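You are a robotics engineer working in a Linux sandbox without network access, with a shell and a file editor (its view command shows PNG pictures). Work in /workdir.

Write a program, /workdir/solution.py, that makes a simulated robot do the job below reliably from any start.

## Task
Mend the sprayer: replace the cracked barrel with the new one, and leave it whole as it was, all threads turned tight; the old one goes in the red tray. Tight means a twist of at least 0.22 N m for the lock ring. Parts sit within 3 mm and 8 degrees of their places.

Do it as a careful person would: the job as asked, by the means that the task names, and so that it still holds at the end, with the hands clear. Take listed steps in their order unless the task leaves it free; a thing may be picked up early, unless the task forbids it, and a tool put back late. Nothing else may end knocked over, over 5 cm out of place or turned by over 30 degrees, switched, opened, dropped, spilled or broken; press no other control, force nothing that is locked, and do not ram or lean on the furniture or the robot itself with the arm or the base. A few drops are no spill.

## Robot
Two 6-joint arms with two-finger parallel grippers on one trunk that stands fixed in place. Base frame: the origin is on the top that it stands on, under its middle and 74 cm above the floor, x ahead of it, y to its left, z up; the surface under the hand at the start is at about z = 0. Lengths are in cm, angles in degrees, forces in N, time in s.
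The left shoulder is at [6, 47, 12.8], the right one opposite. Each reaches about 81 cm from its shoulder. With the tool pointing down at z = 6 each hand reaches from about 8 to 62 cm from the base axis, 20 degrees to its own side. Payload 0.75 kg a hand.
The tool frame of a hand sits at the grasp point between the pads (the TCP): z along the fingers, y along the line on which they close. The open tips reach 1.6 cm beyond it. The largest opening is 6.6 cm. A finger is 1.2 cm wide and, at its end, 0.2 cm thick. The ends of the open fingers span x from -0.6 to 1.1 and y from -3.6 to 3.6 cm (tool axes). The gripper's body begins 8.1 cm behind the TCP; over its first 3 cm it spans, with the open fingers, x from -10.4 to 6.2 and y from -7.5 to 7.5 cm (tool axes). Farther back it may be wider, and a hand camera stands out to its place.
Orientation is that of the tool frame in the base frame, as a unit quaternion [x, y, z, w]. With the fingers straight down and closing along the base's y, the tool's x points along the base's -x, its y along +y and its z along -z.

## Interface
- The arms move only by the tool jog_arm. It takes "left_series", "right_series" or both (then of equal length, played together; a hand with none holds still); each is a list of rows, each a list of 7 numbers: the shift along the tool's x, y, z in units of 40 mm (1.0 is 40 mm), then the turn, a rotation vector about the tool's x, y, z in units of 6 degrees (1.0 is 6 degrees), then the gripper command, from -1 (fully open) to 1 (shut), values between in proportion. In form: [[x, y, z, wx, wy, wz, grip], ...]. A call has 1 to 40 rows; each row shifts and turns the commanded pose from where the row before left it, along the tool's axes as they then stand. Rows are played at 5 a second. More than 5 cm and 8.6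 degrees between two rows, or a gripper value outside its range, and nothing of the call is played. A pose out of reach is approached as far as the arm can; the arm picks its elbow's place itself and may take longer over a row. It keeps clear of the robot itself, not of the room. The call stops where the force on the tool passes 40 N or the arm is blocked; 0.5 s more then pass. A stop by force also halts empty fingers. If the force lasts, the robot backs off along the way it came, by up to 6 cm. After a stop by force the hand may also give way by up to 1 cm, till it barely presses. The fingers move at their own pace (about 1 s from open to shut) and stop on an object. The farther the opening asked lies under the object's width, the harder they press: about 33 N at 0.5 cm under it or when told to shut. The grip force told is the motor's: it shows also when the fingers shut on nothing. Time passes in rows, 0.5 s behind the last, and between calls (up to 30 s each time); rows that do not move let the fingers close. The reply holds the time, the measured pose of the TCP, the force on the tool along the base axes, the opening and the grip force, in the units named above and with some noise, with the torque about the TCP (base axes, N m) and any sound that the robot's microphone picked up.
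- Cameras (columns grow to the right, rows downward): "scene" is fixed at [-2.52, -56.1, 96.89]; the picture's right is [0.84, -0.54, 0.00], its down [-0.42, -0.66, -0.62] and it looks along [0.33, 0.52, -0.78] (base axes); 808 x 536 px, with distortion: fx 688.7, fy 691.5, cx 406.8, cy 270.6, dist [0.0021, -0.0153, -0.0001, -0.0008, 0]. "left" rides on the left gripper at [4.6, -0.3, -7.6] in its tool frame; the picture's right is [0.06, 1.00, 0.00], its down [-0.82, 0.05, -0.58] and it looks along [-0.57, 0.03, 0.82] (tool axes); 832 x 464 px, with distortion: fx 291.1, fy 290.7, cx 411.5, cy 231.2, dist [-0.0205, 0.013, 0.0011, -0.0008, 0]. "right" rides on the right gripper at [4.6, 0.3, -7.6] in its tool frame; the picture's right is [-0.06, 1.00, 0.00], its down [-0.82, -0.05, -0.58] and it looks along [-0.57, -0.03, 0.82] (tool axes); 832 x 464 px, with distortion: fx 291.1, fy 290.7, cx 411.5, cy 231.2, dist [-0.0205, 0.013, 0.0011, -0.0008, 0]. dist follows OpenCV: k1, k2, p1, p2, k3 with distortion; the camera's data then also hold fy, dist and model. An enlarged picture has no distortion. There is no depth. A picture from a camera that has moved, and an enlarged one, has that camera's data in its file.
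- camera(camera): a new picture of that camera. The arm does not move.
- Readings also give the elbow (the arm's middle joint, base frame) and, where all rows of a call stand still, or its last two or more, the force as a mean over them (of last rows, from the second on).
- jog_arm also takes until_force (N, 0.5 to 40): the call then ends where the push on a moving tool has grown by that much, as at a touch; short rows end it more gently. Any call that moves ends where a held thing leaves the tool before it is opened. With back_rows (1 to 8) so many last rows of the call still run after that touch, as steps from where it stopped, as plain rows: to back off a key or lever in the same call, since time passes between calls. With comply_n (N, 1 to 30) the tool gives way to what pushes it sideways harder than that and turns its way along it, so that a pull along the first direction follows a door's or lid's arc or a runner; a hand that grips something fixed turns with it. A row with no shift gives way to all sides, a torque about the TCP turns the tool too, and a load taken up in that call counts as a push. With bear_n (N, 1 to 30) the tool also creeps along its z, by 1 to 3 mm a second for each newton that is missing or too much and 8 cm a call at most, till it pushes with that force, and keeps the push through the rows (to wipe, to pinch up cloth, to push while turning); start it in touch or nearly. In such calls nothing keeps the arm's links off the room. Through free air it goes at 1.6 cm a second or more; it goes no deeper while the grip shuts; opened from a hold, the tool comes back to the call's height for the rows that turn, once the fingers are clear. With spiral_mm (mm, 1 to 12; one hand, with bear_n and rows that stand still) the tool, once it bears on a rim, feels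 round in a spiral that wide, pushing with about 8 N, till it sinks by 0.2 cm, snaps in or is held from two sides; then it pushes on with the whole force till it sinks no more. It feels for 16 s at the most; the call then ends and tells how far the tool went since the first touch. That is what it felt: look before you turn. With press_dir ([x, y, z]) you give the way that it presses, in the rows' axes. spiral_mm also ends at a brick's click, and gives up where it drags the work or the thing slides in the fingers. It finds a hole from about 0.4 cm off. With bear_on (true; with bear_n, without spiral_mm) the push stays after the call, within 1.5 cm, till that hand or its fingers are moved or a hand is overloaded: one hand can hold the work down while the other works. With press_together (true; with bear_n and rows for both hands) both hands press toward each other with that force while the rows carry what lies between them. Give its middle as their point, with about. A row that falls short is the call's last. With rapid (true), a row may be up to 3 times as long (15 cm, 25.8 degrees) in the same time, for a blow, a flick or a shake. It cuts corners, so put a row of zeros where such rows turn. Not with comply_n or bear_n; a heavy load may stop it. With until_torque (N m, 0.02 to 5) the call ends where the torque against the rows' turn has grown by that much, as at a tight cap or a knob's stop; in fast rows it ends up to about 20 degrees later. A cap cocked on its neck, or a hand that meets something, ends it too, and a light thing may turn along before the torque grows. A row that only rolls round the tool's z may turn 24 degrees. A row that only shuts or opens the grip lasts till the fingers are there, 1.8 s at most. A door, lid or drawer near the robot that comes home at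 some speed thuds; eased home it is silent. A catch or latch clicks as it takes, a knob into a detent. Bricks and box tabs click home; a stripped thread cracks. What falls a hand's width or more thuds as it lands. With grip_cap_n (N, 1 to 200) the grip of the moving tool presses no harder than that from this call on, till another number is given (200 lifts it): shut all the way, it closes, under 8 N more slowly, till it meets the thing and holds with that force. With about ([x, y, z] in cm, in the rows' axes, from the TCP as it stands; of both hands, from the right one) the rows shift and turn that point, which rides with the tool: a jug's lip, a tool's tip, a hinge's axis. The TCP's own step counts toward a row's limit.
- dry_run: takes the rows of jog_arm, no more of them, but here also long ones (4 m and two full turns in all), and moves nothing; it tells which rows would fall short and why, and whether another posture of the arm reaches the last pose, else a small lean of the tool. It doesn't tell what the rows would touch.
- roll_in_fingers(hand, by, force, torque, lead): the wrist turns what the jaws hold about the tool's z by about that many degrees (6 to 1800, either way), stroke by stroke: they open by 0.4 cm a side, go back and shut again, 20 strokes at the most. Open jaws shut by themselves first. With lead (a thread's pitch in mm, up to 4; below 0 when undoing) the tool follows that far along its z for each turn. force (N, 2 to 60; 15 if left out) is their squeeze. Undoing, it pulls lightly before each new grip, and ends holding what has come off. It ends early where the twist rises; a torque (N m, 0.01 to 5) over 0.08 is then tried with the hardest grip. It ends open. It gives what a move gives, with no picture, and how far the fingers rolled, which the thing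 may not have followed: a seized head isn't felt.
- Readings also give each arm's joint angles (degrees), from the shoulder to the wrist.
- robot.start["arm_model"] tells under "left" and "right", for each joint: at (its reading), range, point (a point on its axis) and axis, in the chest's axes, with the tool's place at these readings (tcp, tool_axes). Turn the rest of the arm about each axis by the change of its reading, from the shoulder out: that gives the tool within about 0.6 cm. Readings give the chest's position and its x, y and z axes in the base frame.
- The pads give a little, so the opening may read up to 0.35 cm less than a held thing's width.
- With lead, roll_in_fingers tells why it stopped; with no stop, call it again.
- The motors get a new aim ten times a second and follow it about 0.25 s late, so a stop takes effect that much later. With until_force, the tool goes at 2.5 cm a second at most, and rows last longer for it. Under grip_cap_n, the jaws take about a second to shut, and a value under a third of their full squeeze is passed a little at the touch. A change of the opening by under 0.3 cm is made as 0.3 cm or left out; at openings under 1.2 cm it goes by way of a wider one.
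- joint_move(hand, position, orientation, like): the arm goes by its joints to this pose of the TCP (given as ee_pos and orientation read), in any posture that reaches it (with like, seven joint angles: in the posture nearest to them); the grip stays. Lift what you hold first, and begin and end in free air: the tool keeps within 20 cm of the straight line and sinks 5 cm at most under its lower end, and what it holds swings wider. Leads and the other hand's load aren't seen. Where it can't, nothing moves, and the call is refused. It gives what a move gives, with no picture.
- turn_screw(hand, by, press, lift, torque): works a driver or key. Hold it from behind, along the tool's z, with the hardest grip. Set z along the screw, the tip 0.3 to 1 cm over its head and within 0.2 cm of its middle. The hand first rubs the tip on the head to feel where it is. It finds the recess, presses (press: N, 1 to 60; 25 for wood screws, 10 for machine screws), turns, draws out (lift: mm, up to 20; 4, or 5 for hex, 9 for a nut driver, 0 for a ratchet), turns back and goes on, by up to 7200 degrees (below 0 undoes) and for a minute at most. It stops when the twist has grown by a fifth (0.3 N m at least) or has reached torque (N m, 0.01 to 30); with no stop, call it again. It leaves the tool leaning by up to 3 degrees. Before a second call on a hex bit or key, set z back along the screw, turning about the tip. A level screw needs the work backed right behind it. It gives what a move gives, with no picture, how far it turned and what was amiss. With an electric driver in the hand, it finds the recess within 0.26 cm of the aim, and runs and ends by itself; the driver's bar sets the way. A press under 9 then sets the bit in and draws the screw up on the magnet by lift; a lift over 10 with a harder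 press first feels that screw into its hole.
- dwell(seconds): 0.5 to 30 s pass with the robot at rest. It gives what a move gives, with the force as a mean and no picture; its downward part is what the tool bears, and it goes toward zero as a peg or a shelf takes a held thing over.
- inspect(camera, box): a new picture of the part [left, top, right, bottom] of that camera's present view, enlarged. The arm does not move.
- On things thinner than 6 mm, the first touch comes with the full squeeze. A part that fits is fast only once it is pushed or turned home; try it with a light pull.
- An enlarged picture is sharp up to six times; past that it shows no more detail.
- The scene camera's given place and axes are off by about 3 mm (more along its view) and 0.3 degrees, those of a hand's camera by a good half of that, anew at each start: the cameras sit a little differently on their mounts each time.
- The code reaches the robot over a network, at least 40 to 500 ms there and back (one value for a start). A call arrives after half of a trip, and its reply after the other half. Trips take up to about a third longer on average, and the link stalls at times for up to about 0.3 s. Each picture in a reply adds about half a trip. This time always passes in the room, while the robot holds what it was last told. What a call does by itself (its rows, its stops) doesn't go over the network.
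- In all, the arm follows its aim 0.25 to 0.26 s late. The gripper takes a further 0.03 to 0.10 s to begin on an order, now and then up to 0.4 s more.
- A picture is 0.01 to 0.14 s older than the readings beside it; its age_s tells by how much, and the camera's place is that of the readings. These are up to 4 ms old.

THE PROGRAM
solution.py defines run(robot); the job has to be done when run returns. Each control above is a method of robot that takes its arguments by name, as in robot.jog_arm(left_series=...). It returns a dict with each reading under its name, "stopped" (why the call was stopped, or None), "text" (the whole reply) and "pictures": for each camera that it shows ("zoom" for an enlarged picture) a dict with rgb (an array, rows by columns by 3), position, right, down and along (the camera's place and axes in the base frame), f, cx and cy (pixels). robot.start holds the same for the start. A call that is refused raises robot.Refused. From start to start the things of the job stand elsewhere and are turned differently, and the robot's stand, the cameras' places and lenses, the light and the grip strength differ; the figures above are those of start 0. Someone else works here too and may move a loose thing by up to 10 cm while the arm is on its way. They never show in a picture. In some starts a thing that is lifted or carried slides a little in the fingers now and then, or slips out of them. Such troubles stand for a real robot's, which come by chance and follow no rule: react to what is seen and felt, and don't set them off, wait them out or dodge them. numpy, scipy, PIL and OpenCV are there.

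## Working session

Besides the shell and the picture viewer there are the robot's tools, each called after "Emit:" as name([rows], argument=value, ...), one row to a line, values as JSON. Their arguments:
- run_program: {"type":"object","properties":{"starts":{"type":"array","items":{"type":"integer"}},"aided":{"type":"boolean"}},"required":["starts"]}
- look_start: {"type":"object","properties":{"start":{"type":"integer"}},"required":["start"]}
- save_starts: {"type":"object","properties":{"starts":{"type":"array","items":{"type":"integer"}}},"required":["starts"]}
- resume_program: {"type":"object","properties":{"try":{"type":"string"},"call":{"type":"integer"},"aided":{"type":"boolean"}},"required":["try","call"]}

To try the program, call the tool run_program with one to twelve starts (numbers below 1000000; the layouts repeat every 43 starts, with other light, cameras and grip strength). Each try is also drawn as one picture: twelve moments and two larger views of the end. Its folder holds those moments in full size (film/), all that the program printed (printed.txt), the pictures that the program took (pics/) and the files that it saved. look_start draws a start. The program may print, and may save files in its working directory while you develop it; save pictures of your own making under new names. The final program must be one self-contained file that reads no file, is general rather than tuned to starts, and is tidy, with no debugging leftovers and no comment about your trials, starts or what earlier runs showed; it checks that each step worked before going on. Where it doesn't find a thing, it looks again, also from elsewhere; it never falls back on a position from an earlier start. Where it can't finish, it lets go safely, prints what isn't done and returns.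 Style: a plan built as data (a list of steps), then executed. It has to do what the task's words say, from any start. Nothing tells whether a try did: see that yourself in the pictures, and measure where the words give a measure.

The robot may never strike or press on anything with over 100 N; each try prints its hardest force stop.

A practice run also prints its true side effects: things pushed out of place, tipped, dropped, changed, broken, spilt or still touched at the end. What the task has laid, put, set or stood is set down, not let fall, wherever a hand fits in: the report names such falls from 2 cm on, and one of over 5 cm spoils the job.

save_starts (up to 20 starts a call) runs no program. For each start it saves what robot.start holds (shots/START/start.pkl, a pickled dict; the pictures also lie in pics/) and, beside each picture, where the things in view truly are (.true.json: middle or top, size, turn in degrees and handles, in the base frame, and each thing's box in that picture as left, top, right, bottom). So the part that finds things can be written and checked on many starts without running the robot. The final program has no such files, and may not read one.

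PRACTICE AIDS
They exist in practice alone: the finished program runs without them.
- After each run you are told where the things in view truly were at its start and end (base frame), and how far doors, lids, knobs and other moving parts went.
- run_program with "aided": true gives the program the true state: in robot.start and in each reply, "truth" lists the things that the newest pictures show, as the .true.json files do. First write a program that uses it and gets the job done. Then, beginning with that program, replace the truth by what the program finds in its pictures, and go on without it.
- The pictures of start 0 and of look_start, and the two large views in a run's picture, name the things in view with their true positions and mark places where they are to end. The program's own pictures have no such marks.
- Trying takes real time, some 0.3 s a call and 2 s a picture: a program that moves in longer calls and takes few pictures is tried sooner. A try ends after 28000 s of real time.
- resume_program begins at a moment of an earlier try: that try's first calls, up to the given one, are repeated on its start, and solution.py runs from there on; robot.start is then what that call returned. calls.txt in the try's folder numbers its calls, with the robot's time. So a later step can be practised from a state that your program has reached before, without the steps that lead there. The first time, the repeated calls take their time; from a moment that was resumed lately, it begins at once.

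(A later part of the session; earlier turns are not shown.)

```bash
cd /workdir; cat src/i_handling.py
```

```text
# ---------------------------------------------------------------- picking up and setting down

HANDY = 2.5  # the most awkwardness of a spot where a part is left to wait
HANDLE_OPENING = 5.0


def comings(tool):
    """The poses that the hand passes as it comes to a part on the table and leaves."""
    return [tool.backed(7), tool, tool.raised(6)]


def opening_for(part):
    return min(OPEN, part.width + 3.0)


def can_stand(hold):
    return hold.axis[2] < -0.1


def best_way(ways):
    return max(ways, key=lambda way: way[0], default=(-np.inf, None))


class Handling(Rig):
    """Carrying the round parts, with the fingers always closing along the part's own y."""

    work_place = None

    def grasps(self, arm, part, leans):
        """The best way to take a part from the table at each lean: (rating, the part's pose, grasp)."""
        ways = []
        askew = [(90, roll) for roll in (25, -25, 155, -155) if 90 in leans]
        for lean, roll in [*itertools.product(leans, (0, 180)), *askew]:
            grasp = part.grasp(lean, roll)
            angles = [angle for angle in range(-180, 180, 15) if lean or not roll]
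            places = [self.bench.places[part].turned(angle) for angle in angles]
            able = [k for k, place in enumerate(places) if abs(place.R[2, 1]) < 0.1 and (place @ grasp).axis[2] < -0.2]
            ratings = self.rate(arm, [comings(places[k] @ grasp) for k in able], [part], opening_for(part))
            ratings += [0.6 * (angles[k] == 0) - lean / 100 - bool(roll % 180) for k in able]
            if able and np.isfinite(ratings.max()):
                ways.append((ratings.max(), places[able[ratings.argmax()]], grasp))
        return sorted(ways, key=lambda way: -way[0])

    def awkwardness(self, part, spots):
        """How ill some spots on the table suit a part that is to wait for the left hand."""
        reach = self.left.reach_to(spots)
        work, sprayer = (np.linalg.norm((spots - pose.p)[:, :2], axis=1) for pose in (self.work_place, self.sprayer))
        crowd = np.minimum(self.bench.distances(spots + 9 * UP, [part]), self.bench.distances(spots, [part]) + 3)
        return (0.03 * work + 0.25 * (reach - 46).clip(0) + 0.25 * (25 - reach).clip(0)
                + 0.25 * (18 - np.minimum(work, sprayer)).clip(0) + 0.25 * (11 - crowd).clip(0)
                + 0.08 * (10 - spots[:, 0]).clip(0))

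    def ways_down(self, arm, part, hold, places, costs, into=None):
        """The best of some poses to set a part down in: (rating, pose)."""
        tools = [place @ hold.inverse() for place in places]
        ratings = self.rate(arm, [comings(tool) for tool in tools], [part, into], opening_for(part)) - costs
        return ratings.max(), places[ratings.argmax()]

    def parking(self, arm, part, hold, haste=0.0):
        """Where on the bare table an arm can best leave a part: (rating, pose). It is left upright if the
        fingers came from its top end, else lying so that they can. `haste` is the cost of a centimetre's way."""
        spots = GRID[::2, ::2].reshape(-1, 3)
        bare = self.bench.bare_within[cells(spots)]
        able = (bare > part.radius + 1) & (self.bench.distances(spots, [part]) > part.radius + 3)
        able &= arm.reach_to(spots) < 57 + 20 * length(hold.axis[:2])
        spots = spots[able]
        awkwardness = self.awkwardness(part, spots)
        costs = awkwardness + (awkwardness > 0.9 * HANDY) + 0.3 * (part.radius + 4 - bare[able]).clip(0)
        costs += haste * np.linalg.norm((spots - arm.pose.p)[:, :2], axis=1)
        tilt = 0 if can_stand(hold) else 90
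        order = np.argsort(costs)[:400]
        for some in (order[first:first + 20] for first in range(0, len(order), 20)):
            places = [part.resting(*spot[:2], tilt, yaw) for spot in spots[some] for yaw in range(0, 360, 30)]
            drawbacks = costs[some].repeat(12)
            if tilt:
                next_takes = [comings(place @ part.grasp(55)) for place in places]
                drawbacks += ROOMY - self.rate(arm, next_takes, [part], opening_for(part))
            way = self.ways_down(arm, part, hold, places, drawbacks)
            if np.isfinite(way[0]):
                return way
        return -np.inf, None

    def close_on(self, arm, part, grasp):
        arm.shut(part.squeeze)
        if arm.read("grip_width") > part.width + 0.3 and grasp.axis[2] < -0.8:
            arm.open(opening_for(part))
            arm.settle(arm.pose.raised(0.35), 0.15)
            arm.shut(part.squeeze)
        if not arm.grips(part.width):
            raise Trouble(f"the fingers didn't close on the {part.name}")
        arm.hold = part.hold_after(grasp)

    def pick_up(self, arm, part, place, grasp):
        self.bench.places[part] = place
        arm.opening = opening_for(part)
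        self.travel(arm, (place @ grasp).backed(7))
        for radius, back in ((3.0, 3.2), (0.8, 0.0)):
            if not self.watch(arm, part, radius):
                self.bench.lose(part)
            seen = self.bench.places.get(part)
            if not seen or length(seen.p - place.p) > 4 or angle_between(seen.axis, place.axis) > 25:
                raise Trouble(f"the {part.name} isn't where it was")
            place = self.bench.places[part] = Pose(seen.p, swing(place.axis, seen.axis) @ place.R)
            goal = (place @ grasp).backed(back)
            arm.move(goal.backed(1.0))
            arm.settle(goal, 0.2 + 0.1 * back)
        self.close_on(arm, part, grasp)
        self.bench.places.pop(part)
        arm.load = part
        arm.move(arm.pose.raised(4))

    def way_to_take(self, part, destination):
        """The arm, the part's pose and the grasp that best suit `destination`, which rates an arm
        and its hold as `parking` does; None if there are none. Grasps that can stand the part up come first."""
        for leans in ([lean for lean in part.holds if lean < 90], [lean for lean in part.holds if lean >= 90]):
            rating, way = best_way([
                (rating + destination(arm, part, part.hold_after(grasp))[0] - 5 * bool(arm.load), (arm, place, grasp))
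                for arm in self.arms for rating, place, grasp in self.grasps(arm, part, leans)[:5]])
            if np.isfinite(rating):
                return way
        return None

    def check_hold(self, arm, view, free=True):
        """See how the load now sits in the fingers: it may have slid between them or, if it hangs free, swung."""
        if not arm.holds_part:
            raise Trouble(f"the {arm.load.name} has slipped")
        fits, step = [], 4 + 25 / arm.load.height
        for drop, swung in itertools.product((0, 0.9), (0, step, -step, 2 * step, -2 * step) if free else (0,)):
            guess = (arm.pose @ Pose(PAD, turn([0, swung, 0])) @ Pose(-PAD) @ arm.hold).raised(-drop)
            fits.append(fit_outline(view, arm.load.shape, guess, arm.pose(PAD), (0.3, 0.35, 4 if free else 1, 0.1), 0.8,
                                    self.bench.placed()))
            if fits[0].quality > 0.85:
                break
        fit = max(fits, key=lambda fit: fit.support - 0.6 * angle_between(fit.pose.axis, arm.load_pose.axis))
        if fit:
            arm.hold = arm.pose.inverse() @ fit.pose

    def set_down(self, arm, place):
        """Lower the load, from over its place, till it rests there, and leave it."""
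        part = arm.load
        arm.settle((place @ arm.hold.inverse()).raised(1.3), 0.4)
        arm.creep(-UP, 3.0, 3.0)
        if not arm.holds_part or abs(arm.load_pose.p[2] - place.p[2]) > 1.2:
            raise Trouble(f"the {part.name} didn't come to rest")
        self.bench.places[part] = as_it_rests(part, arm.load_pose)
        arm.load = None
        arm.open(opening_for(part))
        arm.move(arm.pose.backed(6))
        if not self.sight(arm, part, 1.5):
            self.bench.lose(part)

    def park(self, arm, haste=0.0):
        place = self.parking(arm, arm.load, arm.hold, haste)[1]
        if place is None:
            raise Trouble(f"there is no room to set the {arm.load.name} down")
        self.travel(arm, (place @ arm.hold.inverse()).raised(4))
        self.check_hold(arm, self.view(arm))
        self.set_down(arm, place)
```

```bash
cd /workdir; cat src/h_rig.py
```

```text
# ---------------------------------------------------------------- getting about and finding things

ROOMY = 3.0
SEARCH_SPOTS = [vec(x, y, 0) for x, y in ((28, 0), (28, -22), (28, 24), (12, -14), (12, 18), (44, -10), (44, 16),
                                          (28, 44), (28, -38), (20, 66))]


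def as_it_rests(thing, pose):
    """A fitted pose, made plumb if the thing stands and level about its axis if it lies."""
    middle = pose(thing.middle)
    if 30 < pose.tilt < 150:
        R = spin(bearing(pose.axis)) @ turn([0, pose.tilt, 0])
    else:
        R = swing(pose.axis, UP * np.sign(pose.axis[2])) @ pose.R
    return Pose(middle - R @ thing.middle, R)


class Rig:
    """Both arms, the cameras and the bench. An arm that holds nothing waits at home while the other moves."""

    def __init__(self, robot):
        self.robot, self.bench = robot, Bench()
        readings = dict(robot.start)
        self.left, self.right = self.arms = [Arm(robot, side, readings) for side in ("left", "right")]

    @property
    def sprayer(self):
        return self.bench.places[SPRAYER]

    def other(self, arm):
        return self.right if arm is self.left else self.left

    def gaps(self, arm, postures, but=(), opening=None):
        """For each posture and ball of the arm: the gap to what is known by shape, and to the rest."""
        balls = arm.balls(postures, opening)[:, :-4]
        centres, radii = balls[..., :3], balls[..., 3]
        known, other = self.bench.distances(centres, but), self.other(arm)
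        if other not in but:
            theirs = other.balls(other.posture)[0]
            to_other = (cdist(centres.reshape(-1, 3), theirs[:, :3]) - theirs[:, 3]).min(axis=1)
            known = np.minimum(known, to_other.reshape(radii.shape))
        return known - radii, self.bench.room_at(centres) - radii

    def rate(self, arm, choices, but=(), opening=None):
        """How good each choice (a row of poses) is: about the room it leaves, in cm; -inf if it won't do.
        The fingers and their load may come close to the table and into what is only charted."""
        rows = [postures_for(arm.side, poses) for poses in choices]
        able = [k for k, postures in enumerate(rows) if postures is not None]
        ratings = np.full(len(choices), -np.inf)
        if able:
            but = [*but] + [self.other(arm)] * (self.other(arm).load is None)
            known, rest = self.gaps(arm, np.vstack([rows[k] for k in able]), but, opening)
            tips = known.shape[1] - len(PALM_BALLS) - 10
            room = np.minimum(np.minimum(known, rest)[:, tips:].min(axis=1), known[:, :tips].min(axis=1) + 1)
            room = np.where(room > 0.3, room.clip(0, ROOMY) + 0.3 * rest[:, :10].min(axis=1).clip(-2, 1), -np.inf)
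            ratings[able] = room.reshape(len(able), -1).min(axis=1) - [strain(rows[k]) for k in able]
        return ratings

    def shortfall(self, arm, leg, ends):
        """By how much a leg of a route comes too near something.
        Near the route's ends it may be as tight as they are."""
        postures = np.vstack([ends, along_corners(leg)])
        tcp = links(arm.side, postures)[3]
        slack = 0.2 * cdist(tcp[:2], tcp)[..., None]
        return max(((gap[:2, None] + slack).min(axis=0).clip(None, ROOMY) - gap).max()
                   for gap in self.gaps(arm, postures))

    def route(self, arm, *ends):
        """The corners of a short way between two postures that keeps clear of things, or None."""
        over = [lifted(arm.side, end, *how) for end in ends for how in itertools.product((14, 21, 28, 35), (0, 10, 20))]
        aloft = [np.r_[swung, -25, 90, wrist] for swung in (ends[0][0], ends[1][0], 0)
                 for wrist in (ends[0][3:], ends[1][3:], (0, 90, 0))]
        corners = np.vstack([ends, np.unique(np.round(over + aloft, 1), axis=0)])
        costs, tried = cdist(corners / JOINT_STEPS, corners / JOINT_STEPS) + 4, set()
        while True:
            total, onward = dijkstra(costs, indices=1, return_predecessors=True)
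            if np.isinf(total[0]):
                return None
            way = [0]
            while way[-1] != 1:
                way.append(onward[way[-1]])
            untried = {tuple(sorted(leg)) for leg in zip(way, way[1:])} - tried
            if not untried:
                return corners[way]
            for a, b in untried:
                shortfall = self.shortfall(arm, corners[[a, b]], ends)
                costs[[a, b], [b, a]] += 30 * max(shortfall - 0.4, 0) if shortfall < ROOMY - 0.8 else np.inf
            tried |= untried

    def cross(self, arm, goal):
        """Go to a pose through free air."""
        end = posture_for(arm.side, goal)
        corners = None if end is None else self.route(arm, arm.posture, end)
        if corners is None:
            raise Trouble(f"the {arm.side} arm finds no clear way to {goal.p.round(1)}")
        arm.follow(corners, BRISK if arm.load else FAST)
        if not arm.pose.is_near(goal, 4, 12):
            raise Trouble(f"the {arm.side} arm didn't get to {goal.p.round(1)}")

    def go_home(self, arm):
        home = Pose(arm.shoulder * (1, 1, 0) + (23, 0, 33), pointing(0))
        if not arm.pose.is_near(home, 6, 6):
            self.cross(arm, home)

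    def travel(self, arm, goal):
        if self.other(arm).load is None:
            self.go_home(self.other(arm))
        self.cross(arm, goal)

    def go_to_look(self, arm, thing, point, aside=0):
        """Bring the hand's camera to where it sees a point, from `aside` of the shoulder's bearing."""
        choices, drawbacks = [], []
        for swung, back, above in itertools.product((0, -25, 25, -50, 50), (12, 18, 24, 32), (0, 5, 10)):
            heading = bearing(point - arm.shoulder) + aside + swung
            height = max(21, thing.height + 3) + above
            pose = Pose(point * (1, 1, 0) + spin(heading) @ (-back, 0, height), pointing(heading))
            eye = pose(CAMERA_PLACE)
            hidden = cast(self.bench.placed(thing) + [(TRUNK, Pose())], eye, unit(point - eye)[None])[0][0]
            choices.append([pose])
            drawbacks.append(abs(swung) / 50 + back / 12 + above / 10 + 3 * (hidden < length(point - eye)))
        ratings = self.rate(arm, choices) - drawbacks
        if np.isfinite(ratings.max()):
            self.travel(arm, choices[ratings.argmax()][0])
        return np.isfinite(ratings.max())

    def view(self, arm=None):
        """A new picture from a hand's camera, or from the scene camera."""
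        name = arm.side if arm else "scene"
        picture = self.robot.camera(camera=name)["pictures"][name]
        view = arm.camera_view(picture) if arm else View(picture)
        for each in self.arms:
            balls = arm_balls(each.side, each.posture, each.read("grip_width"))[0] + (0, 0, 0, 0.6)
            view.block_by_balls(balls[-14:] if each is arm else balls)
        for hull, side in itertools.product(FINGER_HULLS if arm else (), (-1, 1)):
            view.block_by_hull(arm.pose((hull + (0, arm.read("grip_width") / 2 + 0.1, 0)) * (1, side, 1)))
        return view

    def locate(self, view, thing, radius, wary=False):
        """Fit a thing within `radius` of where it was; if it isn't there, anywhere in the view.
        When `wary`, a find elsewhere counts only if it is close by, in full sight and clear."""
        def improve(fit, guesses, reach):
            for guess in guesses:
                if fit.merit < thing.convincing:
                    new = fit_outline(view, self.bench.shape(thing), guess, guess(thing.middle), freedom, reach, others)
                    fit = best([fit, self.bench.weigh(view, thing, new)])[0]
            return fit

        def polish(fit):
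            return improve(fit, thing.second_guesses(fit.pose, view.pose.p), 0.1) if fit.quality > 0.4 else fit

        others = self.bench.placed(thing) + [(arm.load.shape, arm.load_pose) for arm in self.arms if arm.holds_part]
        pose, freedom = self.bench.places.get(thing), (radius, 0.3 + 0.1 * radius, 0.7 + 0.5 * radius, 6)
        near = polish(improve(NO_FIT, thing.guesses(pose), radius)) if pose else NO_FIT
        if near.merit > 0.65:
            return near
        found = polish(self.bench.hunt(view, thing, 52 if wary else np.inf))
        return near if wary and min(found.merit, found.share) < 0.7 else best([near, found])[0]

    def sight(self, arm, thing, radius):
        """Look at a thing with a hand's camera and note its place. The sprayer, while it stands free,
        also shows the arm how it is off. Returns the view, or None if the thing isn't seen."""
        view, before = self.view(arm), self.bench.places.get(thing)
        fit = self.locate(view, thing, radius, wary=isinstance(thing, Part))
        if not fit:
            return None
        if thing is not SPRAYER:
            self.bench.note(thing, as_it_rests(thing, fit.pose))
        elif self.right.load is SPRAYER and self.right.grips(HANDLE_WIDTH):
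            self.bench.note(thing, fit.pose)
        else:
            stayed = before and not arm.errors.any() and before.is_near(fit.pose, 4.5, 12)
            true, level = (before, 1.0) if stayed else (fit.pose, 20.0)
            middle = Pose(thing.middle)
            change = arm.learn(fit.pose @ middle, standing(*true(thing.middle)[:2], true.yaw) @ middle,
                               (level, level, 0.25, 0.7, 0.7, 1.2 * level))
            view.pose = change @ view.pose
            self.bench.note(thing, as_it_rests(thing, change @ fit.pose))
        return view

    def watch(self, arm, thing, radius):
        """Sight a thing, and do so again if it has shifted: it may still be on the move."""
        for _ in range(4):
            before, view = self.bench.places.get(thing), self.sight(arm, thing, radius)
            if not view or before and length((self.bench.places[thing].p - before.p)[:2]) < 0.9:
                break
        return view

    def overlook(self, *things):
        """Chart the table from the scene camera, after noting where it shows these things."""
        view = self.view()
        for thing in things:
            fit = self.locate(view, thing, 3.0)
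            if fit:
                self.bench.places[thing] = as_it_rests(thing, fit.pose)
        self.bench.chart(view, "scene")

    def looks_for(self, thing):
        """The points to look at for a thing, and from how far aside: where it last was,
        where the scene camera shows it, then all over."""
        def all_round(pose):
            return [(pose(thing.middle) * (1, 1, 0) + thing.middle, aside) for aside in (0, 50, -50) if pose]

        last = self.bench.last_pose(thing)
        yield from all_round(last)
        self.overlook(thing)
        if self.bench.places.get(thing) is not last:
            yield from all_round(self.bench.places.get(thing))
        yield from itertools.product(SEARCH_SPOTS, (0,))
        yield from itertools.product(SEARCH_SPOTS, (60,))

    def find(self, thing, arms=None):
        """Get a close look at a thing."""
        arms = arms or [arm for arm in self.arms if arm.load is None]
        for point, aside in self.looks_for(thing):
            arm = min(arms, key=lambda arm: arm.reach_to(point) - 10 * (arm is self.left))
            if self.go_to_look(arm, thing, point, aside):
                view = self.sight(arm, thing, 4.0)
                if view:
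                    return self.bench.chart(view, "hand")
        if isinstance(thing, Part):
            self.bench.lose(thing)
        raise Trouble(f"the {thing.name} is nowhere to be seen")
```

```bash
cd /workdir; cat src/j_sprayer.py; cat src/g_arm.py
```

```text
# ---------------------------------------------------------------- holding the sprayer

HANDLE_GRASPS = [Pose(HANDLE_BAR, pointing(180 + aside, pitch)).backed(0.2)
                 for aside in range(-75, 76, 15) for pitch in (15, 25, 35, 45)]
# What the right hand has to keep out of: the sprayer but for its bar, and the left hand turning over it.
ROUND_THE_HANDLE = BODY + HANDLE[:2] + lathe("black", (15, 3.5), (22.5, 7.0), (22.5, 11.0), (45, 11.0))


def on_table(pose):
    return standing(*pose.p[:2], pose.yaw)


class Holding(Handling):
    """The right hand slides the sprayer to where the left can work on it from above, and steadies it."""

    first_place = steadying = None  # where the sprayer stood, and the right hand's pose as it steadies it

    def survey(self):
        for arm in self.arms:
            self.go_home(arm)
        self.overlook(SPRAYER, TRAY, NEW_BARREL)
        for arm in (self.right, self.left):
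            self.find(SPRAYER, [arm])
        self.find(TRAY, [self.left])
        self.find(NEW_BARREL)
        self.overlook()

    def room_for_sprayer(self, spots, but=()):
        return np.minimum(self.bench.free_within[cells(spots)] + 0.5,
                          self.bench.distances(spots + UP, [SPRAYER, *but])) - SPRAYER.radius

    def scraping(self, targets):
        """By how much the sprayer would come too near something on its straight way to each target."""
        start = self.sprayer.p * (1, 1, 0)
        way = start + np.linspace(0, 1, 16)[:, None, None] * (targets - start)
        room = self.room_for_sprayer(way, [NEW_BARREL] * (self.work_place is None))
        wanted = np.minimum(2.0, room[0] + 0.2 * np.linalg.norm(way - start, axis=2))
        return (wanted - room).max(axis=0).clip(0)

    def rate_handle_grasps(self, target, but=()):
        arm, rows = self.right, []
        for grasp in HANDLE_GRASPS:
            rows.append([(self.sprayer @ grasp).backed(7)]
                        + [self.sprayer.toward(target, share) @ grasp for share in np.linspace(0, 1, 5)])
        ratings = self.rate(arm, rows, [SPRAYER, *but], HANDLE_OPENING)
        for k in np.flatnonzero(np.isfinite(ratings)):
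            balls = arm.balls(postures_for(arm.side, rows[k])[-1], HANDLE_OPENING)[0]
            gaps = distance_to(ROUND_THE_HANDLE, target, balls[:, :3]) - balls[:, 3]
            room = min(gaps[:10].min() + 1.5, gaps[10:].min())
            ratings[k] += (min(room, ROOMY) - ROOMY if room > 1 else -np.inf) - abs(HANDLE_GRASPS[k].axis[1])
        return ratings

    def choose_work_place(self, away_from=None):
        """The first choice is made before the new barrel is moved out of the way, and so ignores it."""
        spots = np.vstack([self.sprayer.p * (1, 1, 0), GRID[::2, ::2].reshape(-1, 3)])
        reach = self.left.reach_to(spots)
        headroom = np.minimum(self.bench.distances(spots + 27 * UP, [SPRAYER]), self.bench.room_at(spots + 27 * UP))
        spots = spots[(reach > 28) & (reach < 45.5) & (headroom > 13)]
        costs = (0.1 * np.linalg.norm(spots - self.sprayer.p, axis=1) + 2 * self.scraping(spots)
                 + 0.4 * (self.left.reach_to(spots) - 41).clip(0))
        if away_from:
            costs += 0.6 * (20 - distance_to(away_from.shape, self.bench.places[away_from], spots)).clip(0)
        cases = [(cost + abs(turned) / 30, *spot[:2], self.sprayer.yaw + turned)
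                 for cost, spot in zip(costs, spots) for turned in (0, -35, 35, -70, 70)]
        ways = []
        for cost, *place in sorted(cases)[:300]:
            if best_way(ways)[0] > ROOMY - 1 - cost:
                break
            ratings = self.rate_handle_grasps(standing(*place), [NEW_BARREL] * (self.work_place is None))
            ways.append((ratings.max() - cost, standing(*place)))
        if not np.isfinite(best_way(ways)[0]):
            raise Trouble("there is no place where both hands reach the sprayer")
        self.work_place = best_way(ways)[1]

    def grip_handle(self):
        self.right.shut(200)
        if not self.right.grips(HANDLE_WIDTH):
            raise Trouble("the fingers didn't close on the sprayer's handle")
        self.right.load, self.steadying = SPRAYER, self.right.pose

    def slide(self, target):
        arm, start = self.right, on_table(self.sprayer)
        grasp = start.inverse() @ arm.pose
        legs = int(np.divide(start.gap(target), (5, 15)).max()) + 1
        for share in np.arange(1, legs + 1) / legs:
            arm.move(start.toward(target, share) @ grasp)
            self.bench.places[SPRAYER], self.steadying = on_table(arm.pose @ grasp.inverse()), arm.pose
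            if not arm.grips(HANDLE_WIDTH):
                raise Trouble("the sprayer's handle has slipped")

    def sight_sprayer(self, radius):
        view = self.sight(self.left, SPRAYER, radius)
        if not view:
            raise Trouble("the left hand's camera doesn't find the sprayer")
        return view

    def stand_afresh(self):
        """Let the sprayer come to rest on its foot under the left hand's camera, and grip it as it stands."""
        self.right.open(HANDLE_OPENING)
        self.sight_sprayer(3.0)
        self.grip_handle()

    def take_handle(self, target):
        """Grip the handle in the way that best suits a slide to `target`."""
        arm, planned, ratings = self.right, self.sprayer, self.rate_handle_grasps(target)
        if not np.isfinite(ratings.max()):
            raise Trouble("the right hand doesn't get to the sprayer's handle")
        grasp = HANDLE_GRASPS[ratings.argmax()]
        arm.opening = HANDLE_OPENING
        self.travel(arm, (planned @ grasp).backed(7))
        if not self.watch(arm, SPRAYER, 3.0) or not self.sprayer.is_near(planned, 3.0, 15):
            raise Trouble("the sprayer isn't where it was")
        self.first_place = self.first_place or on_table(self.sprayer)
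        arm.move((self.sprayer @ grasp).backed(2.5))
        arm.settle(self.sprayer @ grasp, 0.2)
        self.grip_handle()

    def let_go_of_sprayer(self):
        if self.right.load is SPRAYER:
            self.right.load = None
            self.right.open(HANDLE_OPENING)
            self.right.move(self.right.pose.backed(7))

    def hold_sprayer(self, away_from=None):
        if self.right.load is SPRAYER:
            return
        self.go_home(self.left)
        self.overlook()
        self.choose_work_place(away_from)
        self.take_handle(self.work_place)
        self.slide(self.work_place)
        self.go_to_look(self.left, SPRAYER, self.sprayer(SPRAYER.middle))
        self.stand_afresh()
        if self.left.reach_to(self.sprayer.p) > 47:
            self.let_go_of_sprayer()
            raise Trouble("the sprayer didn't come along")

    def take_for(self, part, destination):
        """Pick a part up for a destination, first getting the right hand and the sprayer out of the way
        if that is needed. Returns the arm that has it."""
        way = self.way_to_take(part, destination)
        if not way and self.right.load is SPRAYER:
            self.let_go_of_sprayer()
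            way = self.way_to_take(part, destination)
        if not way and distance_to(part.shape, self.bench.places[part], self.sprayer.p[None])[0] < 18:
            self.hold_sprayer(away_from=part)
            self.let_go_of_sprayer()
            way = self.way_to_take(part, destination)
        if not way:
            self.bench.lose(part)
            raise Trouble(f"the {part.name} is out of the hands' reach")
        arm, place, grasp = way
        if arm is self.right:
            self.let_go_of_sprayer()
        self.pick_up(arm, part, place, grasp)
        return arm

    def is_at_hand(self, part):
        place = self.bench.places[part]
        return (place.tilt < 10 and bool(self.grasps(self.left, part, [0]))
                and (self.right.load is SPRAYER or self.awkwardness(part, place.p[None])[0] < HANDY))

    def bring(self, part):
        """Get a part to stand upright where the left hand can take it from above. That may take
        the right hand first, or laying it on its side if it is upside down."""
        for _ in range(5):
            if part not in self.bench.places:
                self.find(part)
            if self.is_at_hand(part):
                return
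            self.park(self.take_for(part, self.parking))
        raise Trouble(f"the {part.name} doesn't get within the left hand's reach")

    def put_sprayer_back(self):
        """Slide it to where it stood, or as far as that way is still free."""
        self.go_home(self.left)
        self.overlook(TRAY)
        way = [on_table(self.sprayer).toward(self.first_place, share) for share in np.linspace(0, 1, 20)]
        room = self.bench.distances(np.array([place.p for place in way]) + UP, [SPRAYER])
        blocked = np.flatnonzero(room < min(room[0], SPRAYER.radius) - 1)
        target = way[max(blocked[0] - 4, 0) if len(blocked) else -1]
        if not self.sprayer.is_near(target, 2.0, 8):
            if self.right.load is not SPRAYER:
                self.take_handle(target)
            self.slide(target)
        self.let_go_of_sprayer()
        self.find(SPRAYER, [self.right])
        if not self.sprayer.is_near(target, 3.0, 18):
            raise Trouble("the sprayer isn't back in its place")


# ---------------------------------------------------------------- moving an arm

JOINT_DOUBT = vec(0.6, 0.6, 0.8, 1.5, 1.5, 3.5)  # how far a joint may be off its reading
JOINT_PLAY = vec(0.12, 0.48, 0.4, 0.1, 0.16, 0.12)  # how far it trails its command
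FAST, BRISK, SLOW, CREEP = 4.0, 2.5, 1.2, 0.4  # cm a row


class Trouble(Exception):
    """Something didn't go as meant."""


class Arm:
    """One arm. Its joints are truly off their readings by `errors`, which it learns from what its
    camera sees; all poses given to it and by it are true ones. `slack` is where each joint stands
    in its play, and `hold` the pose of `load` in the tool's axes."""

    def __init__(self, robot, side, readings):
        self.robot, self.side, self.readings = robot, side, readings
        self.shoulder = SHOULDERS[side]
        self.errors, self.doubt = np.zeros(6), np.diag(JOINT_DOUBT ** 2)
        self.slack = np.zeros(6)
        self.opening = OPEN
        self.load, self.hold = None, None
        self.mount_error = None
        self.camera_view(robot.start["pictures"][side])

    def read(self, name):
        return self.readings[f"{self.side}_{name}"]

    @property
    def posture(self):
        return np.delete(self.read("joint angles"), 2) * MIRRORS[self.side] + self.errors

    @property
    def pose_as_read(self):
        return Pose(self.read("ee_pos"), Rotation.from_quat(self.read("orientation")).as_matrix())

    @property
    def pose(self):
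        error = tool_at(self.side, self.posture - self.errors).inverse() @ tool_at(self.side, self.posture)
        return self.pose_as_read @ error

    @property
    def load_pose(self):
        return self.pose @ self.hold

    @property
    def holds_part(self):
        return isinstance(self.load, Part) and self.read("grip_width") > 0.5

    @property
    def twist(self):
        """The torque that the hand feels against a positive roll."""
        return -float(np.dot(self.read("moment"), self.pose.axis))

    def reach_to(self, points):
        return np.linalg.norm((points - self.shoulder)[..., :2], axis=-1)

    def balls(self, postures, opening=None):
        load = []
        if isinstance(self.load, Part):
            load = np.c_[self.hold(self.load.balls[:, :3]), self.load.balls[:, 3]]
        opening = self.read("grip_width") if opening is None else opening
        return arm_balls(self.side, postures, opening, load)

    def camera_view(self, picture):
        """A picture of this hand's camera, taken just now, with the camera in its true place."""
        view = View(picture, self.pose_as_read.inverse())
        if self.mount_error is None and self.load is None:
            self.mount_error = mount_error(view, self.read("grip_width"))
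        view.pose = self.pose @ view.pose.shifted(0 if self.mount_error is None else self.mount_error)
        return view

    def learn(self, seen, true, doubts):
        """Correct the joint errors by a pose that was seen and is known within `doubts`.
        Returns the change that this makes to everything that the hand's camera saw."""
        def offset(a, b):
            return np.r_[b.p - a.p, turn_of(b.R @ a.R.T)]

        before, posture = self.pose, self.posture
        relative = tool_at(self.side, posture).inverse() @ seen
        slope = np.array([offset(seen, tool_at(self.side, posture + e) @ relative) for e in np.eye(6)]).T
        doubt = self.doubt + np.diag((0.15 * JOINT_DOUBT) ** 2)
        gain = doubt @ slope.T @ np.linalg.inv(slope @ doubt @ slope.T + np.diag(np.square(doubts)))
        self.errors = self.errors + gain @ offset(seen, true)
        self.doubt = doubt - gain @ slope @ doubt
        return self.pose @ before.inverse()

    def jog(self, steps, **options):
        """Play steps (shift and turn, in the tool's axes). Returns whether a torque stop that was asked for came."""
        grip = 1 - 2 * self.opening / OPEN
        rows = [[*map(float, np.divide(step, (4, 4, 4, 6, 6, 6))), grip] for step in steps]
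        for first in range(0, len(rows), 40):
            before = self.posture
            try:
                reply = self.robot.jog_arm(**{f"{self.side}_series": rows[first:first + 40]}, **options)
            except self.robot.Refused as refusal:
                raise Trouble(f"a move of the {self.side} arm was refused: {refusal}")
            self.readings.update(reply)
            moved, stopped = self.posture - before, reply["stopped"]
            self.slack = np.where(np.abs(moved) > 0.15, np.sign(moved) * JOINT_PLAY, self.slack)
            if stopped and "until_torque" in options and "torque" in stopped:
                return True
            if stopped:
                raise Trouble(f"the {self.side} arm was stopped: {stopped}")
            if "out of reach" in reply["text"]:
                break
        return False

    def glide(self, path, pace):
        """Go through a row of poses, the first being where the hand is, easing in and out."""
        gaps = map(Pose.gap, path, path[1:])
        efforts = np.cumsum([0] + [max(shift / pace, angle / 7.5, 1e-4) for shift, angle in gaps])
        count = int(efforts[-1] + 2.6) if efforts[-1] > 0.5 else 1
        speeds = np.minimum(1, 0.4 * np.minimum(np.arange(count) + 1, count - np.arange(count)))
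        marks = np.interp(efforts[-1] * np.cumsum(speeds) / speeds.sum(), efforts, np.arange(len(path)))
        poses = path[:1] + [path[int(mark)].toward(path[int(np.ceil(mark))], mark % 1) for mark in marks]
        steps = [a.inverse() @ b for a, b in zip(poses, poses[1:])]
        self.jog([np.r_[step.p, turn_of(step.R)] for step in steps])

    def pass_through(self, postures, pace):
        self.glide([tool_at(self.side, posture - self.errors) for posture in postures], pace)

    def follow(self, corners, pace):
        """Go by straight lines between postures."""
        self.pass_through(along_corners(corners), pace)
        self.slack = np.sign(corners[-1] - corners[-2]) * JOINT_PLAY

    def move(self, goal, pace=SLOW):
        """Go straight to a pose nearby. Joints that turn back first take up their play."""
        start, end = (posture_for(self.side, pose) for pose in (self.pose, goal))
        if start is None or end is None:
            return self.glide([self.pose, goal], pace)
        change = end - start
        take_up = (np.abs(change) > 0.3 * JOINT_PLAY) * (np.sign(change) * JOINT_PLAY - self.slack)
        self.slack = (self.slack + change + take_up).clip(-JOINT_PLAY, JOINT_PLAY)
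        self.pass_through([start, start + take_up, end + take_up], pace)

    def settle(self, goal, within):
        """Go to a pose, and go on correcting till the soft joints have got the load's foot, or the fingers, there."""
        tip = self.hold.p if self.holds_part else np.zeros(3)
        for _ in range(4):
            miss = length((goal(tip) - self.pose(tip)) * (1, 1, 0.6))
            if miss < within and self.pose.gap(goal)[1] < 0.4 + 4 * within:
                return
            self.move(goal)

    def roll(self, angle, rate=20.0, **options):
        count = max(1, int(np.ceil(abs(angle) / rate)))
        return self.jog([(0, 0, 0, 0, 0, angle / count)] * count, **options)

    def bear(self, force, seconds, way, roll=0.0):
        """Creep one way for so long, pushing no harder than `force`. Returns how far the hand went."""
        start, steps = self.pose, np.zeros((int(5 * seconds), 6))
        steps[:2, 5] = roll / 2
        self.jog(steps, bear_n=force, press_dir=(way @ start.R).tolist())
        return float((self.pose.p - start.p) @ way)

    def creep(self, way, depth, force):
        """Go one way till something holds the hand back, by about `depth` at the most."""
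        self.move(self.pose.shifted(0.35 * way))
        while depth > 0:
            seconds = np.clip(1.0 + depth / (0.4 * force), 1.2, 4.0)
            gone = self.bear(force, seconds, way)
            depth -= gone
            if gone < 0.08 * force * seconds:
                return

    def open(self, opening=OPEN):
        self.opening = opening
        self.jog([np.zeros(6)])

    def shut(self, force):
        self.opening = 0.0
        self.jog([np.zeros(6)] * 2, grip_cap_n=force)

    def grips(self, width):
        return abs(self.read("grip_width") - width) < 0.3
```

```bash
cd /workdir; cat src/k_job.py
```

```text
# ---------------------------------------------------------------- the job

WIND, STROKE = 150, 280  # how far the wrist is wound back for a stroke of the ring, and the stroke
COCKED_BEFORE = 420  # a ring that binds before it has turned so far is cocked on its thread
TIGHT_TWIST, BINDING_TWIST = 0.33, 0.18  # N m, over the wrist's own friction
OVERHEAD = 29.0  # a height at which the fingers clear whatever may stand in the sprayer
ASIDES = [(0.25, 0, 0), (-0.25, 0, 0), (0, 0.3, 0), (0, -0.3, 0), (0.5, 0, 0), (-0.5, 0, 0), (0, 0, 0)]
ATTEMPTS = 6


class Job(Holding):
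    """Taking the pump apart and putting it together, with the left hand from above.
    Each step begins with no part in hand, and may be begun again after a mishap."""

    wound = THREAD_TURN  # how far the lock ring is on its thread

    def seat_of(self, part):
        return part.seat + (part is RING) * THREAD_PITCH * np.clip(THREAD_TURN - self.wound, 0, THREAD_TURN) / 360

    def in_line(self, height, wind=0):
        """A part's pose on the sprayer's axis. Unless the wrist is to be wound, it is always turned the same way
        to the sprayer, with the fingers square on a barrel's facets."""
        heading = bearing(self.work_place.p - self.left.shoulder)
        square = ((heading - self.work_place.yaw) // FACET + 0.5) * FACET
        return (self.sprayer @ Pose(height * UP)).turned(heading + wind - self.sprayer.yaw if wind else square)

    def load_height(self):
        return (self.sprayer.inverse() @ self.left.load_pose).p[2]

    def come_over(self, pose):
        """Bring the left hand over the sprayer and see that it stands square on its foot."""
        self.travel(self.left, pose)
        view = self.sight_sprayer(2.0)
        if self.sprayer.tilt > 1.5 or self.sprayer.p[2] > 0.35:
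            self.stand_afresh()
            view = self.sight_sprayer(1.5)
        return view

    def grip_in_sprayer(self, part, wind=0):
        """Bring the open fingers down round a part that is in the sprayer, and shut them."""
        def goal():
            return self.in_line(self.bench.fitted[part], wind) @ grasp

        self.hold_sprayer()
        arm, top = self.left, max(height + each.height for each, height in self.bench.fitted.items())
        grasp = part.grasp().shifted(-part.grasp().p * (1, 1, 0) * (part is RING))
        over = top + 2.4 - goal().p[2]
        arm.opening = OPEN
        self.come_over(goal().raised(over + 1.5))
        arm.move(goal().raised(over))
        self.sight_sprayer(0.8)
        arm.move(goal().raised(1.0))
        arm.settle(goal(), 0.2)
        height = self.bench.fitted.pop(part)  # if the fingers miss it, it has to be looked for
        self.close_on(arm, part, grasp)
        self.bench.fitted[part] = height

    def leave_in_sprayer(self, part, height):
        self.left.load, self.bench.fitted[part] = None, height
        self.left.open()
        self.left.move(self.left.pose.raised(min(5, OVERHEAD - self.left.pose.p[2])))

    def eases_to(self, height, slack, turns=8):
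        """Creep along the sprayer's axis till the load's foot is within `slack` of a height. Where it binds,
        turn it to and fro, ever farther: a barrel enters the neck only with its facets in line."""
        def arrived():
            return sense * (height - self.load_height()) < slack

        arm, sense = self.left, np.sign(height - self.load_height())
        way = sense * self.sprayer.axis
        for _ in range(5):
            arm.creep(way, abs(height - self.load_height()) + slack, 4.0)
            if arrived():
                return True
            if not any(arm.bear(4.0, 1.4, way, 4.0 * k * (-1) ** k) > 0.45 or arrived() for k in range(1, turns + 1)):
                break
        return False

    def lift_out(self, part):
        """Draw the gripped part up and out. If it is pulled sideways, its foot may catch under the neck:
        then it is let down a little and tried again from another side."""
        arm, start = self.left, self.left.pose
        arm.load = part
        self.bench.fitted.pop(part, None)
        for aside in ASIDES:
            if self.load_height() > part.mouth or self.eases_to(part.mouth + 0.1, 0.1, turns=2):
                return arm.move(arm.pose.raised(max(part.mouth + 2.5 - self.load_height(), 0)))
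            arm.creep(-self.sprayer.axis, 1.2, 4.0)
            arm.settle(start.raised(arm.pose.p[2] - start.p[2]).shifted(self.sprayer.R @ aside), 0.1)
        self.eases_to(self.seat_of(part), 0.55, turns=2)
        self.leave_in_sprayer(part, self.load_height())
        self.spot_in_sprayer(self.sight_sprayer(1.5), part)
        raise Trouble(f"the {part.name} sticks in the sprayer")

    def spot_in_sprayer(self, view, part):
        """Note at what height a view shows a part in the sprayer: in its seat, caught above it, or not there."""
        self.bench.fitted.pop(part, None)
        fits, seat = [], self.seat_of(part)
        for height in np.arange(seat, part.mouth + 0.5, 0.8):
            guess = self.sprayer @ Pose(height * UP)
            fit = fit_outline(view, part.shape, guess, guess(part.middle), (0.2, 0.3, 3, 0.1), 0.6, self.bench.placed())
            middle = self.sprayer.inverse()(fit.pose(part.middle)) - part.middle
            if fit.quality > 0.7 and length(middle[:2]) < 0.8:
                seated = abs(middle[2] - seat) < 0.3 + 0.035 * part.height and fit.pose.tilt < part.askew
                fits.append((fit.quality + 0.1 * seated, seat if seated else middle[2]))
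        if fits:
            self.bench.fitted[part] = max(fits)[1]

    def look_for(self, part):
        """Find a part that has got away: it has fallen into the sprayer, or else onto the table."""
        if part not in self.bench.fitted and part not in self.bench.places:
            if length((self.bench.lost.get(part, self.sprayer).p - self.sprayer.p)[:2]) < 9:
                self.hold_sprayer()
                self.spot_in_sprayer(self.come_over(self.in_line(part.mouth + 2) @ part.grasp()), part)
            if part not in self.bench.fitted:
                self.find(part)

    def draw_out(self, part):
        self.grip_in_sprayer(part)
        self.lift_out(part)

    def remove(self, part):
        self.look_for(part)
        if part in self.bench.fitted:
            self.draw_out(part)
            self.park(self.left)

    def turn_ring(self, angle, rate, **options):
        """Returns whether a stop on torque came."""
        start = self.left.posture[5]
        try:
            return self.left.roll(angle, rate, **options)
        finally:
            self.wound += self.left.posture[5] - start
            self.bench.fitted[RING] = self.seat_of(RING)

    def wind_back(self, sense):
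        self.left.roll(-sense * WIND - self.left.posture[5])

    def ring_comes_off(self):
        """Lift the gripped ring a little and see whether it comes by itself. If not, let it down again."""
        arm, start = self.left, self.left.pose
        arm.load, height = RING, self.bench.fitted.pop(RING)
        arm.move(start.raised(1.8).turned(STROKE - 2 * WIND), CREEP)
        self.check_hold(arm, self.sight_sprayer(1.5), free=False)
        if self.load_height() > height + 0.6:
            return True
        arm.move(Pose(start.p, arm.pose.R), CREEP)
        return False

    def unscrew(self):
        self.look_for(RING)
        while RING in self.bench.fitted:
            if self.wound < -3 * STROKE:
                self.wound = 0
                raise Trouble("the lock ring doesn't come off")
            self.grip_in_sprayer(RING, -WIND)
            self.turn_ring(-30, 3.0)
            self.turn_ring(30 - STROKE, 14.0)
            if self.wound < -60 and self.ring_comes_off():
                self.lift_out(RING)
                return self.park(self.left)
            self.leave_in_sprayer(RING, self.seat_of(RING))
            self.wind_back(-1)

    def place_in_tray(self, arm, part, hold):
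        """Where in the tray an arm can best stand a part: (rating, pose)."""
        cases = list(itertools.product((0, -1.5, 1.5), (0, -3.5, 3.5), range(0, 360, 30)))
        places = [self.bench.places[TRAY] @ standing(*case, TRAY_FLOOR) for case in cases]
        return self.ways_down(arm, part, hold, places, [0.2 * length(case[:2]) for case in cases], into=TRAY)

    def put_in_tray(self, arm):
        for _ in range(3):
            tray = self.bench.places[TRAY]
            rating, place = self.place_in_tray(arm, arm.load, arm.hold)
            if not np.isfinite(rating):
                break
            self.travel(arm, (place @ arm.hold.inverse()).raised(6))
            view = self.watch(arm, TRAY, 3.0)
            if not view:
                self.find(TRAY, [arm])
            elif length((self.bench.places[TRAY].p - tray.p)[:2]) < 2:
                self.check_hold(arm, view)
                return self.set_down(arm, place.shifted((self.bench.places[TRAY].p - tray.p) * (1, 1, 0)))
        raise Trouble(f"the {arm.side} hand doesn't get to the tray")

    def is_in_tray(self, part):
        self.find(TRAY)
        self.find(part)
        middle = self.bench.places[TRAY].inverse()(self.bench.places[part](part.middle))
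        return (np.abs(middle) < (3.8, 6.3, 6.8)).all()

    def keep_in_tray(self, part):
        for _ in range(3):
            if self.is_in_tray(part):
                return
            self.put_in_tray(self.take_for(part, self.place_in_tray))
        raise Trouble(f"the {part.name} doesn't stay in the tray")

    def discard(self, part):
        self.look_for(part)
        if part in self.bench.fitted:
            self.draw_out(part)
            self.put_in_tray(self.left)
        self.keep_in_tray(part)

    def insert(self, part):
        """Line the load up with the sprayer's axis and lower it till it bears on its seat.
        Where it lands higher, try again a little aside."""
        def goal(height):
            return self.in_line(height).shifted(aside) @ arm.hold.inverse()

        arm, seat = self.left, self.seat_of(part)
        for count in range(5):
            aside = spin(137 * count) @ (0.06 * count, 0, 0)
            self.check_hold(arm, self.come_over(goal(part.mouth + 2.5)))
            arm.settle(goal(part.mouth + 1.8), 0.3)
            self.check_hold(arm, self.sight_sprayer(0.6))
            arm.settle(goal(part.gate + 0.9), 0.13)
            if self.eases_to(seat, 0.55):
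                return self.leave_in_sprayer(part, seat)
            self.lift_out(part)
        raise Trouble(f"the {part.name} doesn't go in")

    def take_from_table(self, part):
        self.bring(part)
        self.hold_sprayer()
        rating, *way = best_way(self.grasps(self.left, part, [0]))
        if not np.isfinite(rating):
            self.let_go_of_sprayer()
            raise Trouble(f"the right hand is in the way of the {part.name}")
        self.pick_up(self.left, part, *way)

    def install(self, part):
        self.look_for(part)
        if part not in self.bench.fitted:
            self.take_from_table(part)
        elif self.bench.fitted[part] != self.seat_of(part):
            self.draw_out(part)
        else:
            return
        self.insert(part)
        self.spot_in_sprayer(self.sight_sprayer(0.8), part)
        if self.bench.fitted.get(part) != self.seat_of(part):
            raise Trouble(f"the {part.name} isn't in its seat")

    def resists(self, twist):
        """Turn the ring on by single degrees to see whether its twist rises so far."""
        for _ in range(35):
            self.turn_ring(1.0, 1.0)
            if self.left.twist > twist:
                return True
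        return False

    def tightening_stroke(self, frictions):
        """Turn the ring on, pressing it onto its thread at first, later slowly.
        Returns whether it has come to a stop."""
        arm = self.left
        while arm.posture[5] < STROKE - WIND - 10:
            early, left = self.wound < COCKED_BEFORE, STROKE - WIND - arm.posture[5]
            if early:
                stopped = self.turn_ring(min(left, 70), 10.0, until_torque=0.14, bear_n=3.0)
            else:
                stopped = self.turn_ring(min(left, 45), 3.0, until_torque=0.12)
            friction = np.median(frictions) if frictions else 0.1
            if not stopped and arm.twist < friction + 0.15:
                frictions.append(arm.twist)
            elif self.resists(friction + (BINDING_TWIST if early else TIGHT_TWIST)):
                return True
        return False

    def tighten(self):
        self.install(RING)
        self.wound, frictions = max(self.wound, 0), []
        while self.wound < THREAD_TURN + 2 * STROKE:
            self.grip_in_sprayer(RING, WIND)
            stopped = self.tightening_stroke(frictions)
            self.leave_in_sprayer(RING, self.seat_of(RING))
            if stopped and self.wound > COCKED_BEFORE:
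                return
            if stopped:
                break
            self.wind_back(1)
        self.wound = min(self.wound, THREAD_TURN)
        self.unscrew()
        raise Trouble("the lock ring didn't run true on its thread")

    def stand_clear(self):
        for arm in self.arms:
            self.go_home(arm)

    def recover(self):
        """After a mishap: let the sprayer down, set down a part that is still in hand, draw empty fingers back."""
        if self.right.load is SPRAYER and self.right.pose.gap(self.steadying)[0] > 2:
            self.right.move(self.steadying)
        for arm in self.arms:
            over_sprayer = arm is self.left and self.work_place and length((arm.pose.p - self.sprayer.p)[:2]) < 5
            if arm.holds_part:
                if over_sprayer:
                    self.lift_out(arm.load)
                arm.move(arm.pose.raised(max(3 - arm.load_pose.p[2], 0)))
                self.overlook()
                self.park(arm, haste=0.1)
            elif arm.load is not SPRAYER or not arm.grips(HANDLE_WIDTH):
                if isinstance(arm.load, Part):
                    self.bench.lost[arm.load] = arm.load_pose
                arm.load = None
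                arm.open()
                if over_sprayer or arm.pose.p[2] < 21:
                    arm.move(arm.pose.backed(OVERHEAD - arm.pose.p[2] if over_sprayer else 5))
        if self.right.load is not SPRAYER:
            self.find(SPRAYER)

    def give_up(self):
        for step in (self.recover, self.let_go_of_sprayer, self.stand_clear):
            try:
                step()
            except Exception as trouble:
                print("while letting go:", trouble)


PLAN = [
    ("look over the table", Job.survey),
    ("choose a place to work", Job.choose_work_place),
    ("bring the new barrel within reach", Job.bring, NEW_BARREL),
    ("slide the sprayer there and steady it", Job.hold_sprayer),
    ("take off the dosing cup", Job.remove, CUP),
    ("take out the plunger", Job.remove, PLUNGER),
    ("unscrew the lock ring", Job.unscrew),
    ("put the cracked barrel in the red tray", Job.discard, OLD_BARREL),
    ("put in the new barrel", Job.install, NEW_BARREL),
    ("put on the lock ring", Job.install, RING),
    ("turn the lock ring tight", Job.tighten),
    ("put in the plunger", Job.install, PLUNGER),
    ("put on the dosing cup", Job.install, CUP),
    ("slide the sprayer back", Job.put_sprayer_back),
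    ("see that the cracked barrel is still in the tray", Job.keep_in_tray, OLD_BARREL),
    ("take the hands clear", Job.stand_clear),
]


def carry_out(job, steps):
    for index, (name, action, *arguments) in enumerate(steps):
        for attempt in range(ATTEMPTS):
            try:
                if attempt:
                    job.recover()
                action(job, *arguments)
                break
            except Exception as trouble:
                print(f"{name}: {trouble}")
        else:
            job.give_up()
            print("not done:", "; ".join(step[0] for step in steps[index:]))
            return
        print("done:", name)


def run(robot):
    carry_out(Job(robot), PLAN)
```

```bash
cd /workdir; cat dev/ed.py; cat dev/st.py; cat dev/r29.py; cat dev/build.py; grep -n "strain" src/*.py dev/*.py | head -20
```

```text
def sub(p,*pairs):
    p='/workdir/'+p; s=open(p).read()
    for a,b in pairs:
        assert s.count(a)==1,(s.count(a),a); s=s.replace(a,b)
    open(p,'w').write(s)
import os,sys
os.environ['OMP_NUM_THREADS']='1'; os.environ['OPENBLAS_NUM_THREADS']='1'
exec(open("load.py").read()); RESUME=UPTO=None
_t=open('tail.py').read(); exec(_t[:_t.index('class _Rec')]); exec('class _Rec: pass'); exec(_t[_t.index('class _P('):_t.index('def run(')])
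def state(d,step):
    job=_loads(pickle.load(open(d+'/points.pkl','rb'))[step][1])
    for a in job.arms: a.__dict__.setdefault('misses',[])
    job.bench.redraw(); return job
def things(d):
    T=[]
    for n,name,kw,r in pickle.load(open(d+'/calls.pkl','rb'))[:14]:
        if not isinstance(r,str): T+=r.get('truth') or []
    return T
def chart_image(b):
    col=np.array([(60,60,60),(170,170,170),(0,0,200),(255,255,255)],np.uint8)
    im=np.ascontiguousarray(cv2.resize(col[b.ground][::-1,::-1],None,fx=3,fy=3,interpolation=cv2.INTER_NEAREST)); return im
def px(p): return (int((75-p[1])*3+1),int((75-p[0])*3+1))
exec(open('st.py').read())
ims=[];labels=[]
ds=['/workdir/runs/033_start27']+sorted(glob.glob('/workdir/runs/031_*'))+sorted(glob.glob('/workdir/runs/033_*'))[:2]+['/workdir/runs/033_start30']
for d in ds:
    job=state(d,1); b=job.bench; im=chart_image(b)
    cv2.line(im,px((b.back,75)),px((b.back,-75)),(0,255,0),1)
    for t in things(d):
        if t['name']=='leaflet' and t['centre'][2]<20:
            P=standing(*t['centre'][:2],t['yaw']); s=t['size']; cv2.polylines(im,[np.array([px(P((i*s[0]/2,j*s[1]/2,0))) for i,j in((-1,-1),(-1,1),(1,1),(1,-1))])],True,(255,128,0),1)
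    cv2.circle(im,px(job.sprayer.p),15,(0,255,255),1); cv2.line(im,px(job.sprayer.p),px(job.sprayer((9,0,0))),(0,255,255),1)
    ims.append(im); labels.append(d[-12:])
print([t for t in things(ds[0]) if t['name']=='leaflet'][:2])
sheet(ims,'/workdir/tmp/a.png',4,453,labels)
job=state(ds[0],1); print(job.bench.back)
for back in (41,43,45,47,50):
    job.bench.back=back; job.bench.redraw(); r=job.rate_handle_grasps(job.sprayer,[NEW_BARREL]); print(back,r.reshape(11,4)[:3].ravel())
    try: job.work_place=None; job.choose_work_place(); print(job.work_place.p,job.work_place.yaw)
    except Trouble as e: print(e)
"""build.py final | build.py [resume=RUN,STEP] [upto=N] [exp=FILE]"""
import sys,glob,pickle
src=''.join(open(f).read() for f in sorted(glob.glob('/workdir/src/*.py')))
o=dict(a.split('=') for a in sys.argv[1:] if '=' in a)
if 'final' not in sys.argv:
    res=None
    if 'resume' in o:
        r,k=o['resume'].split(','); r=r.split('.'); res=(glob.glob('/workdir/runs/%03d_start%s'%(int(r[0]),r[1] if r[1:] else '*'))[0],int(k))
    src+=f"\nRESUME={res}\nUPTO={o.get('upto')}\n"+open('/workdir/dev/tail.py').read()+(open(o['exp']).read() if 'exp' in o else '')
    if res:
        d=res[0]; print('resume',d.split('/')[-1],'call',pickle.load(open(d+'/points.pkl','rb'))[res[1]][0])
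compile(src,'solution.py','exec'); open('/workdir/solution.py','w').write(src); print(src.count('\n'),'lines')
src/e_kin.py:105:def strain(postures):
src/h_rig.py:58:            ratings[able] = room.reshape(len(able), -1).min(axis=1) - [strain(rows[k]) for k in able]
```

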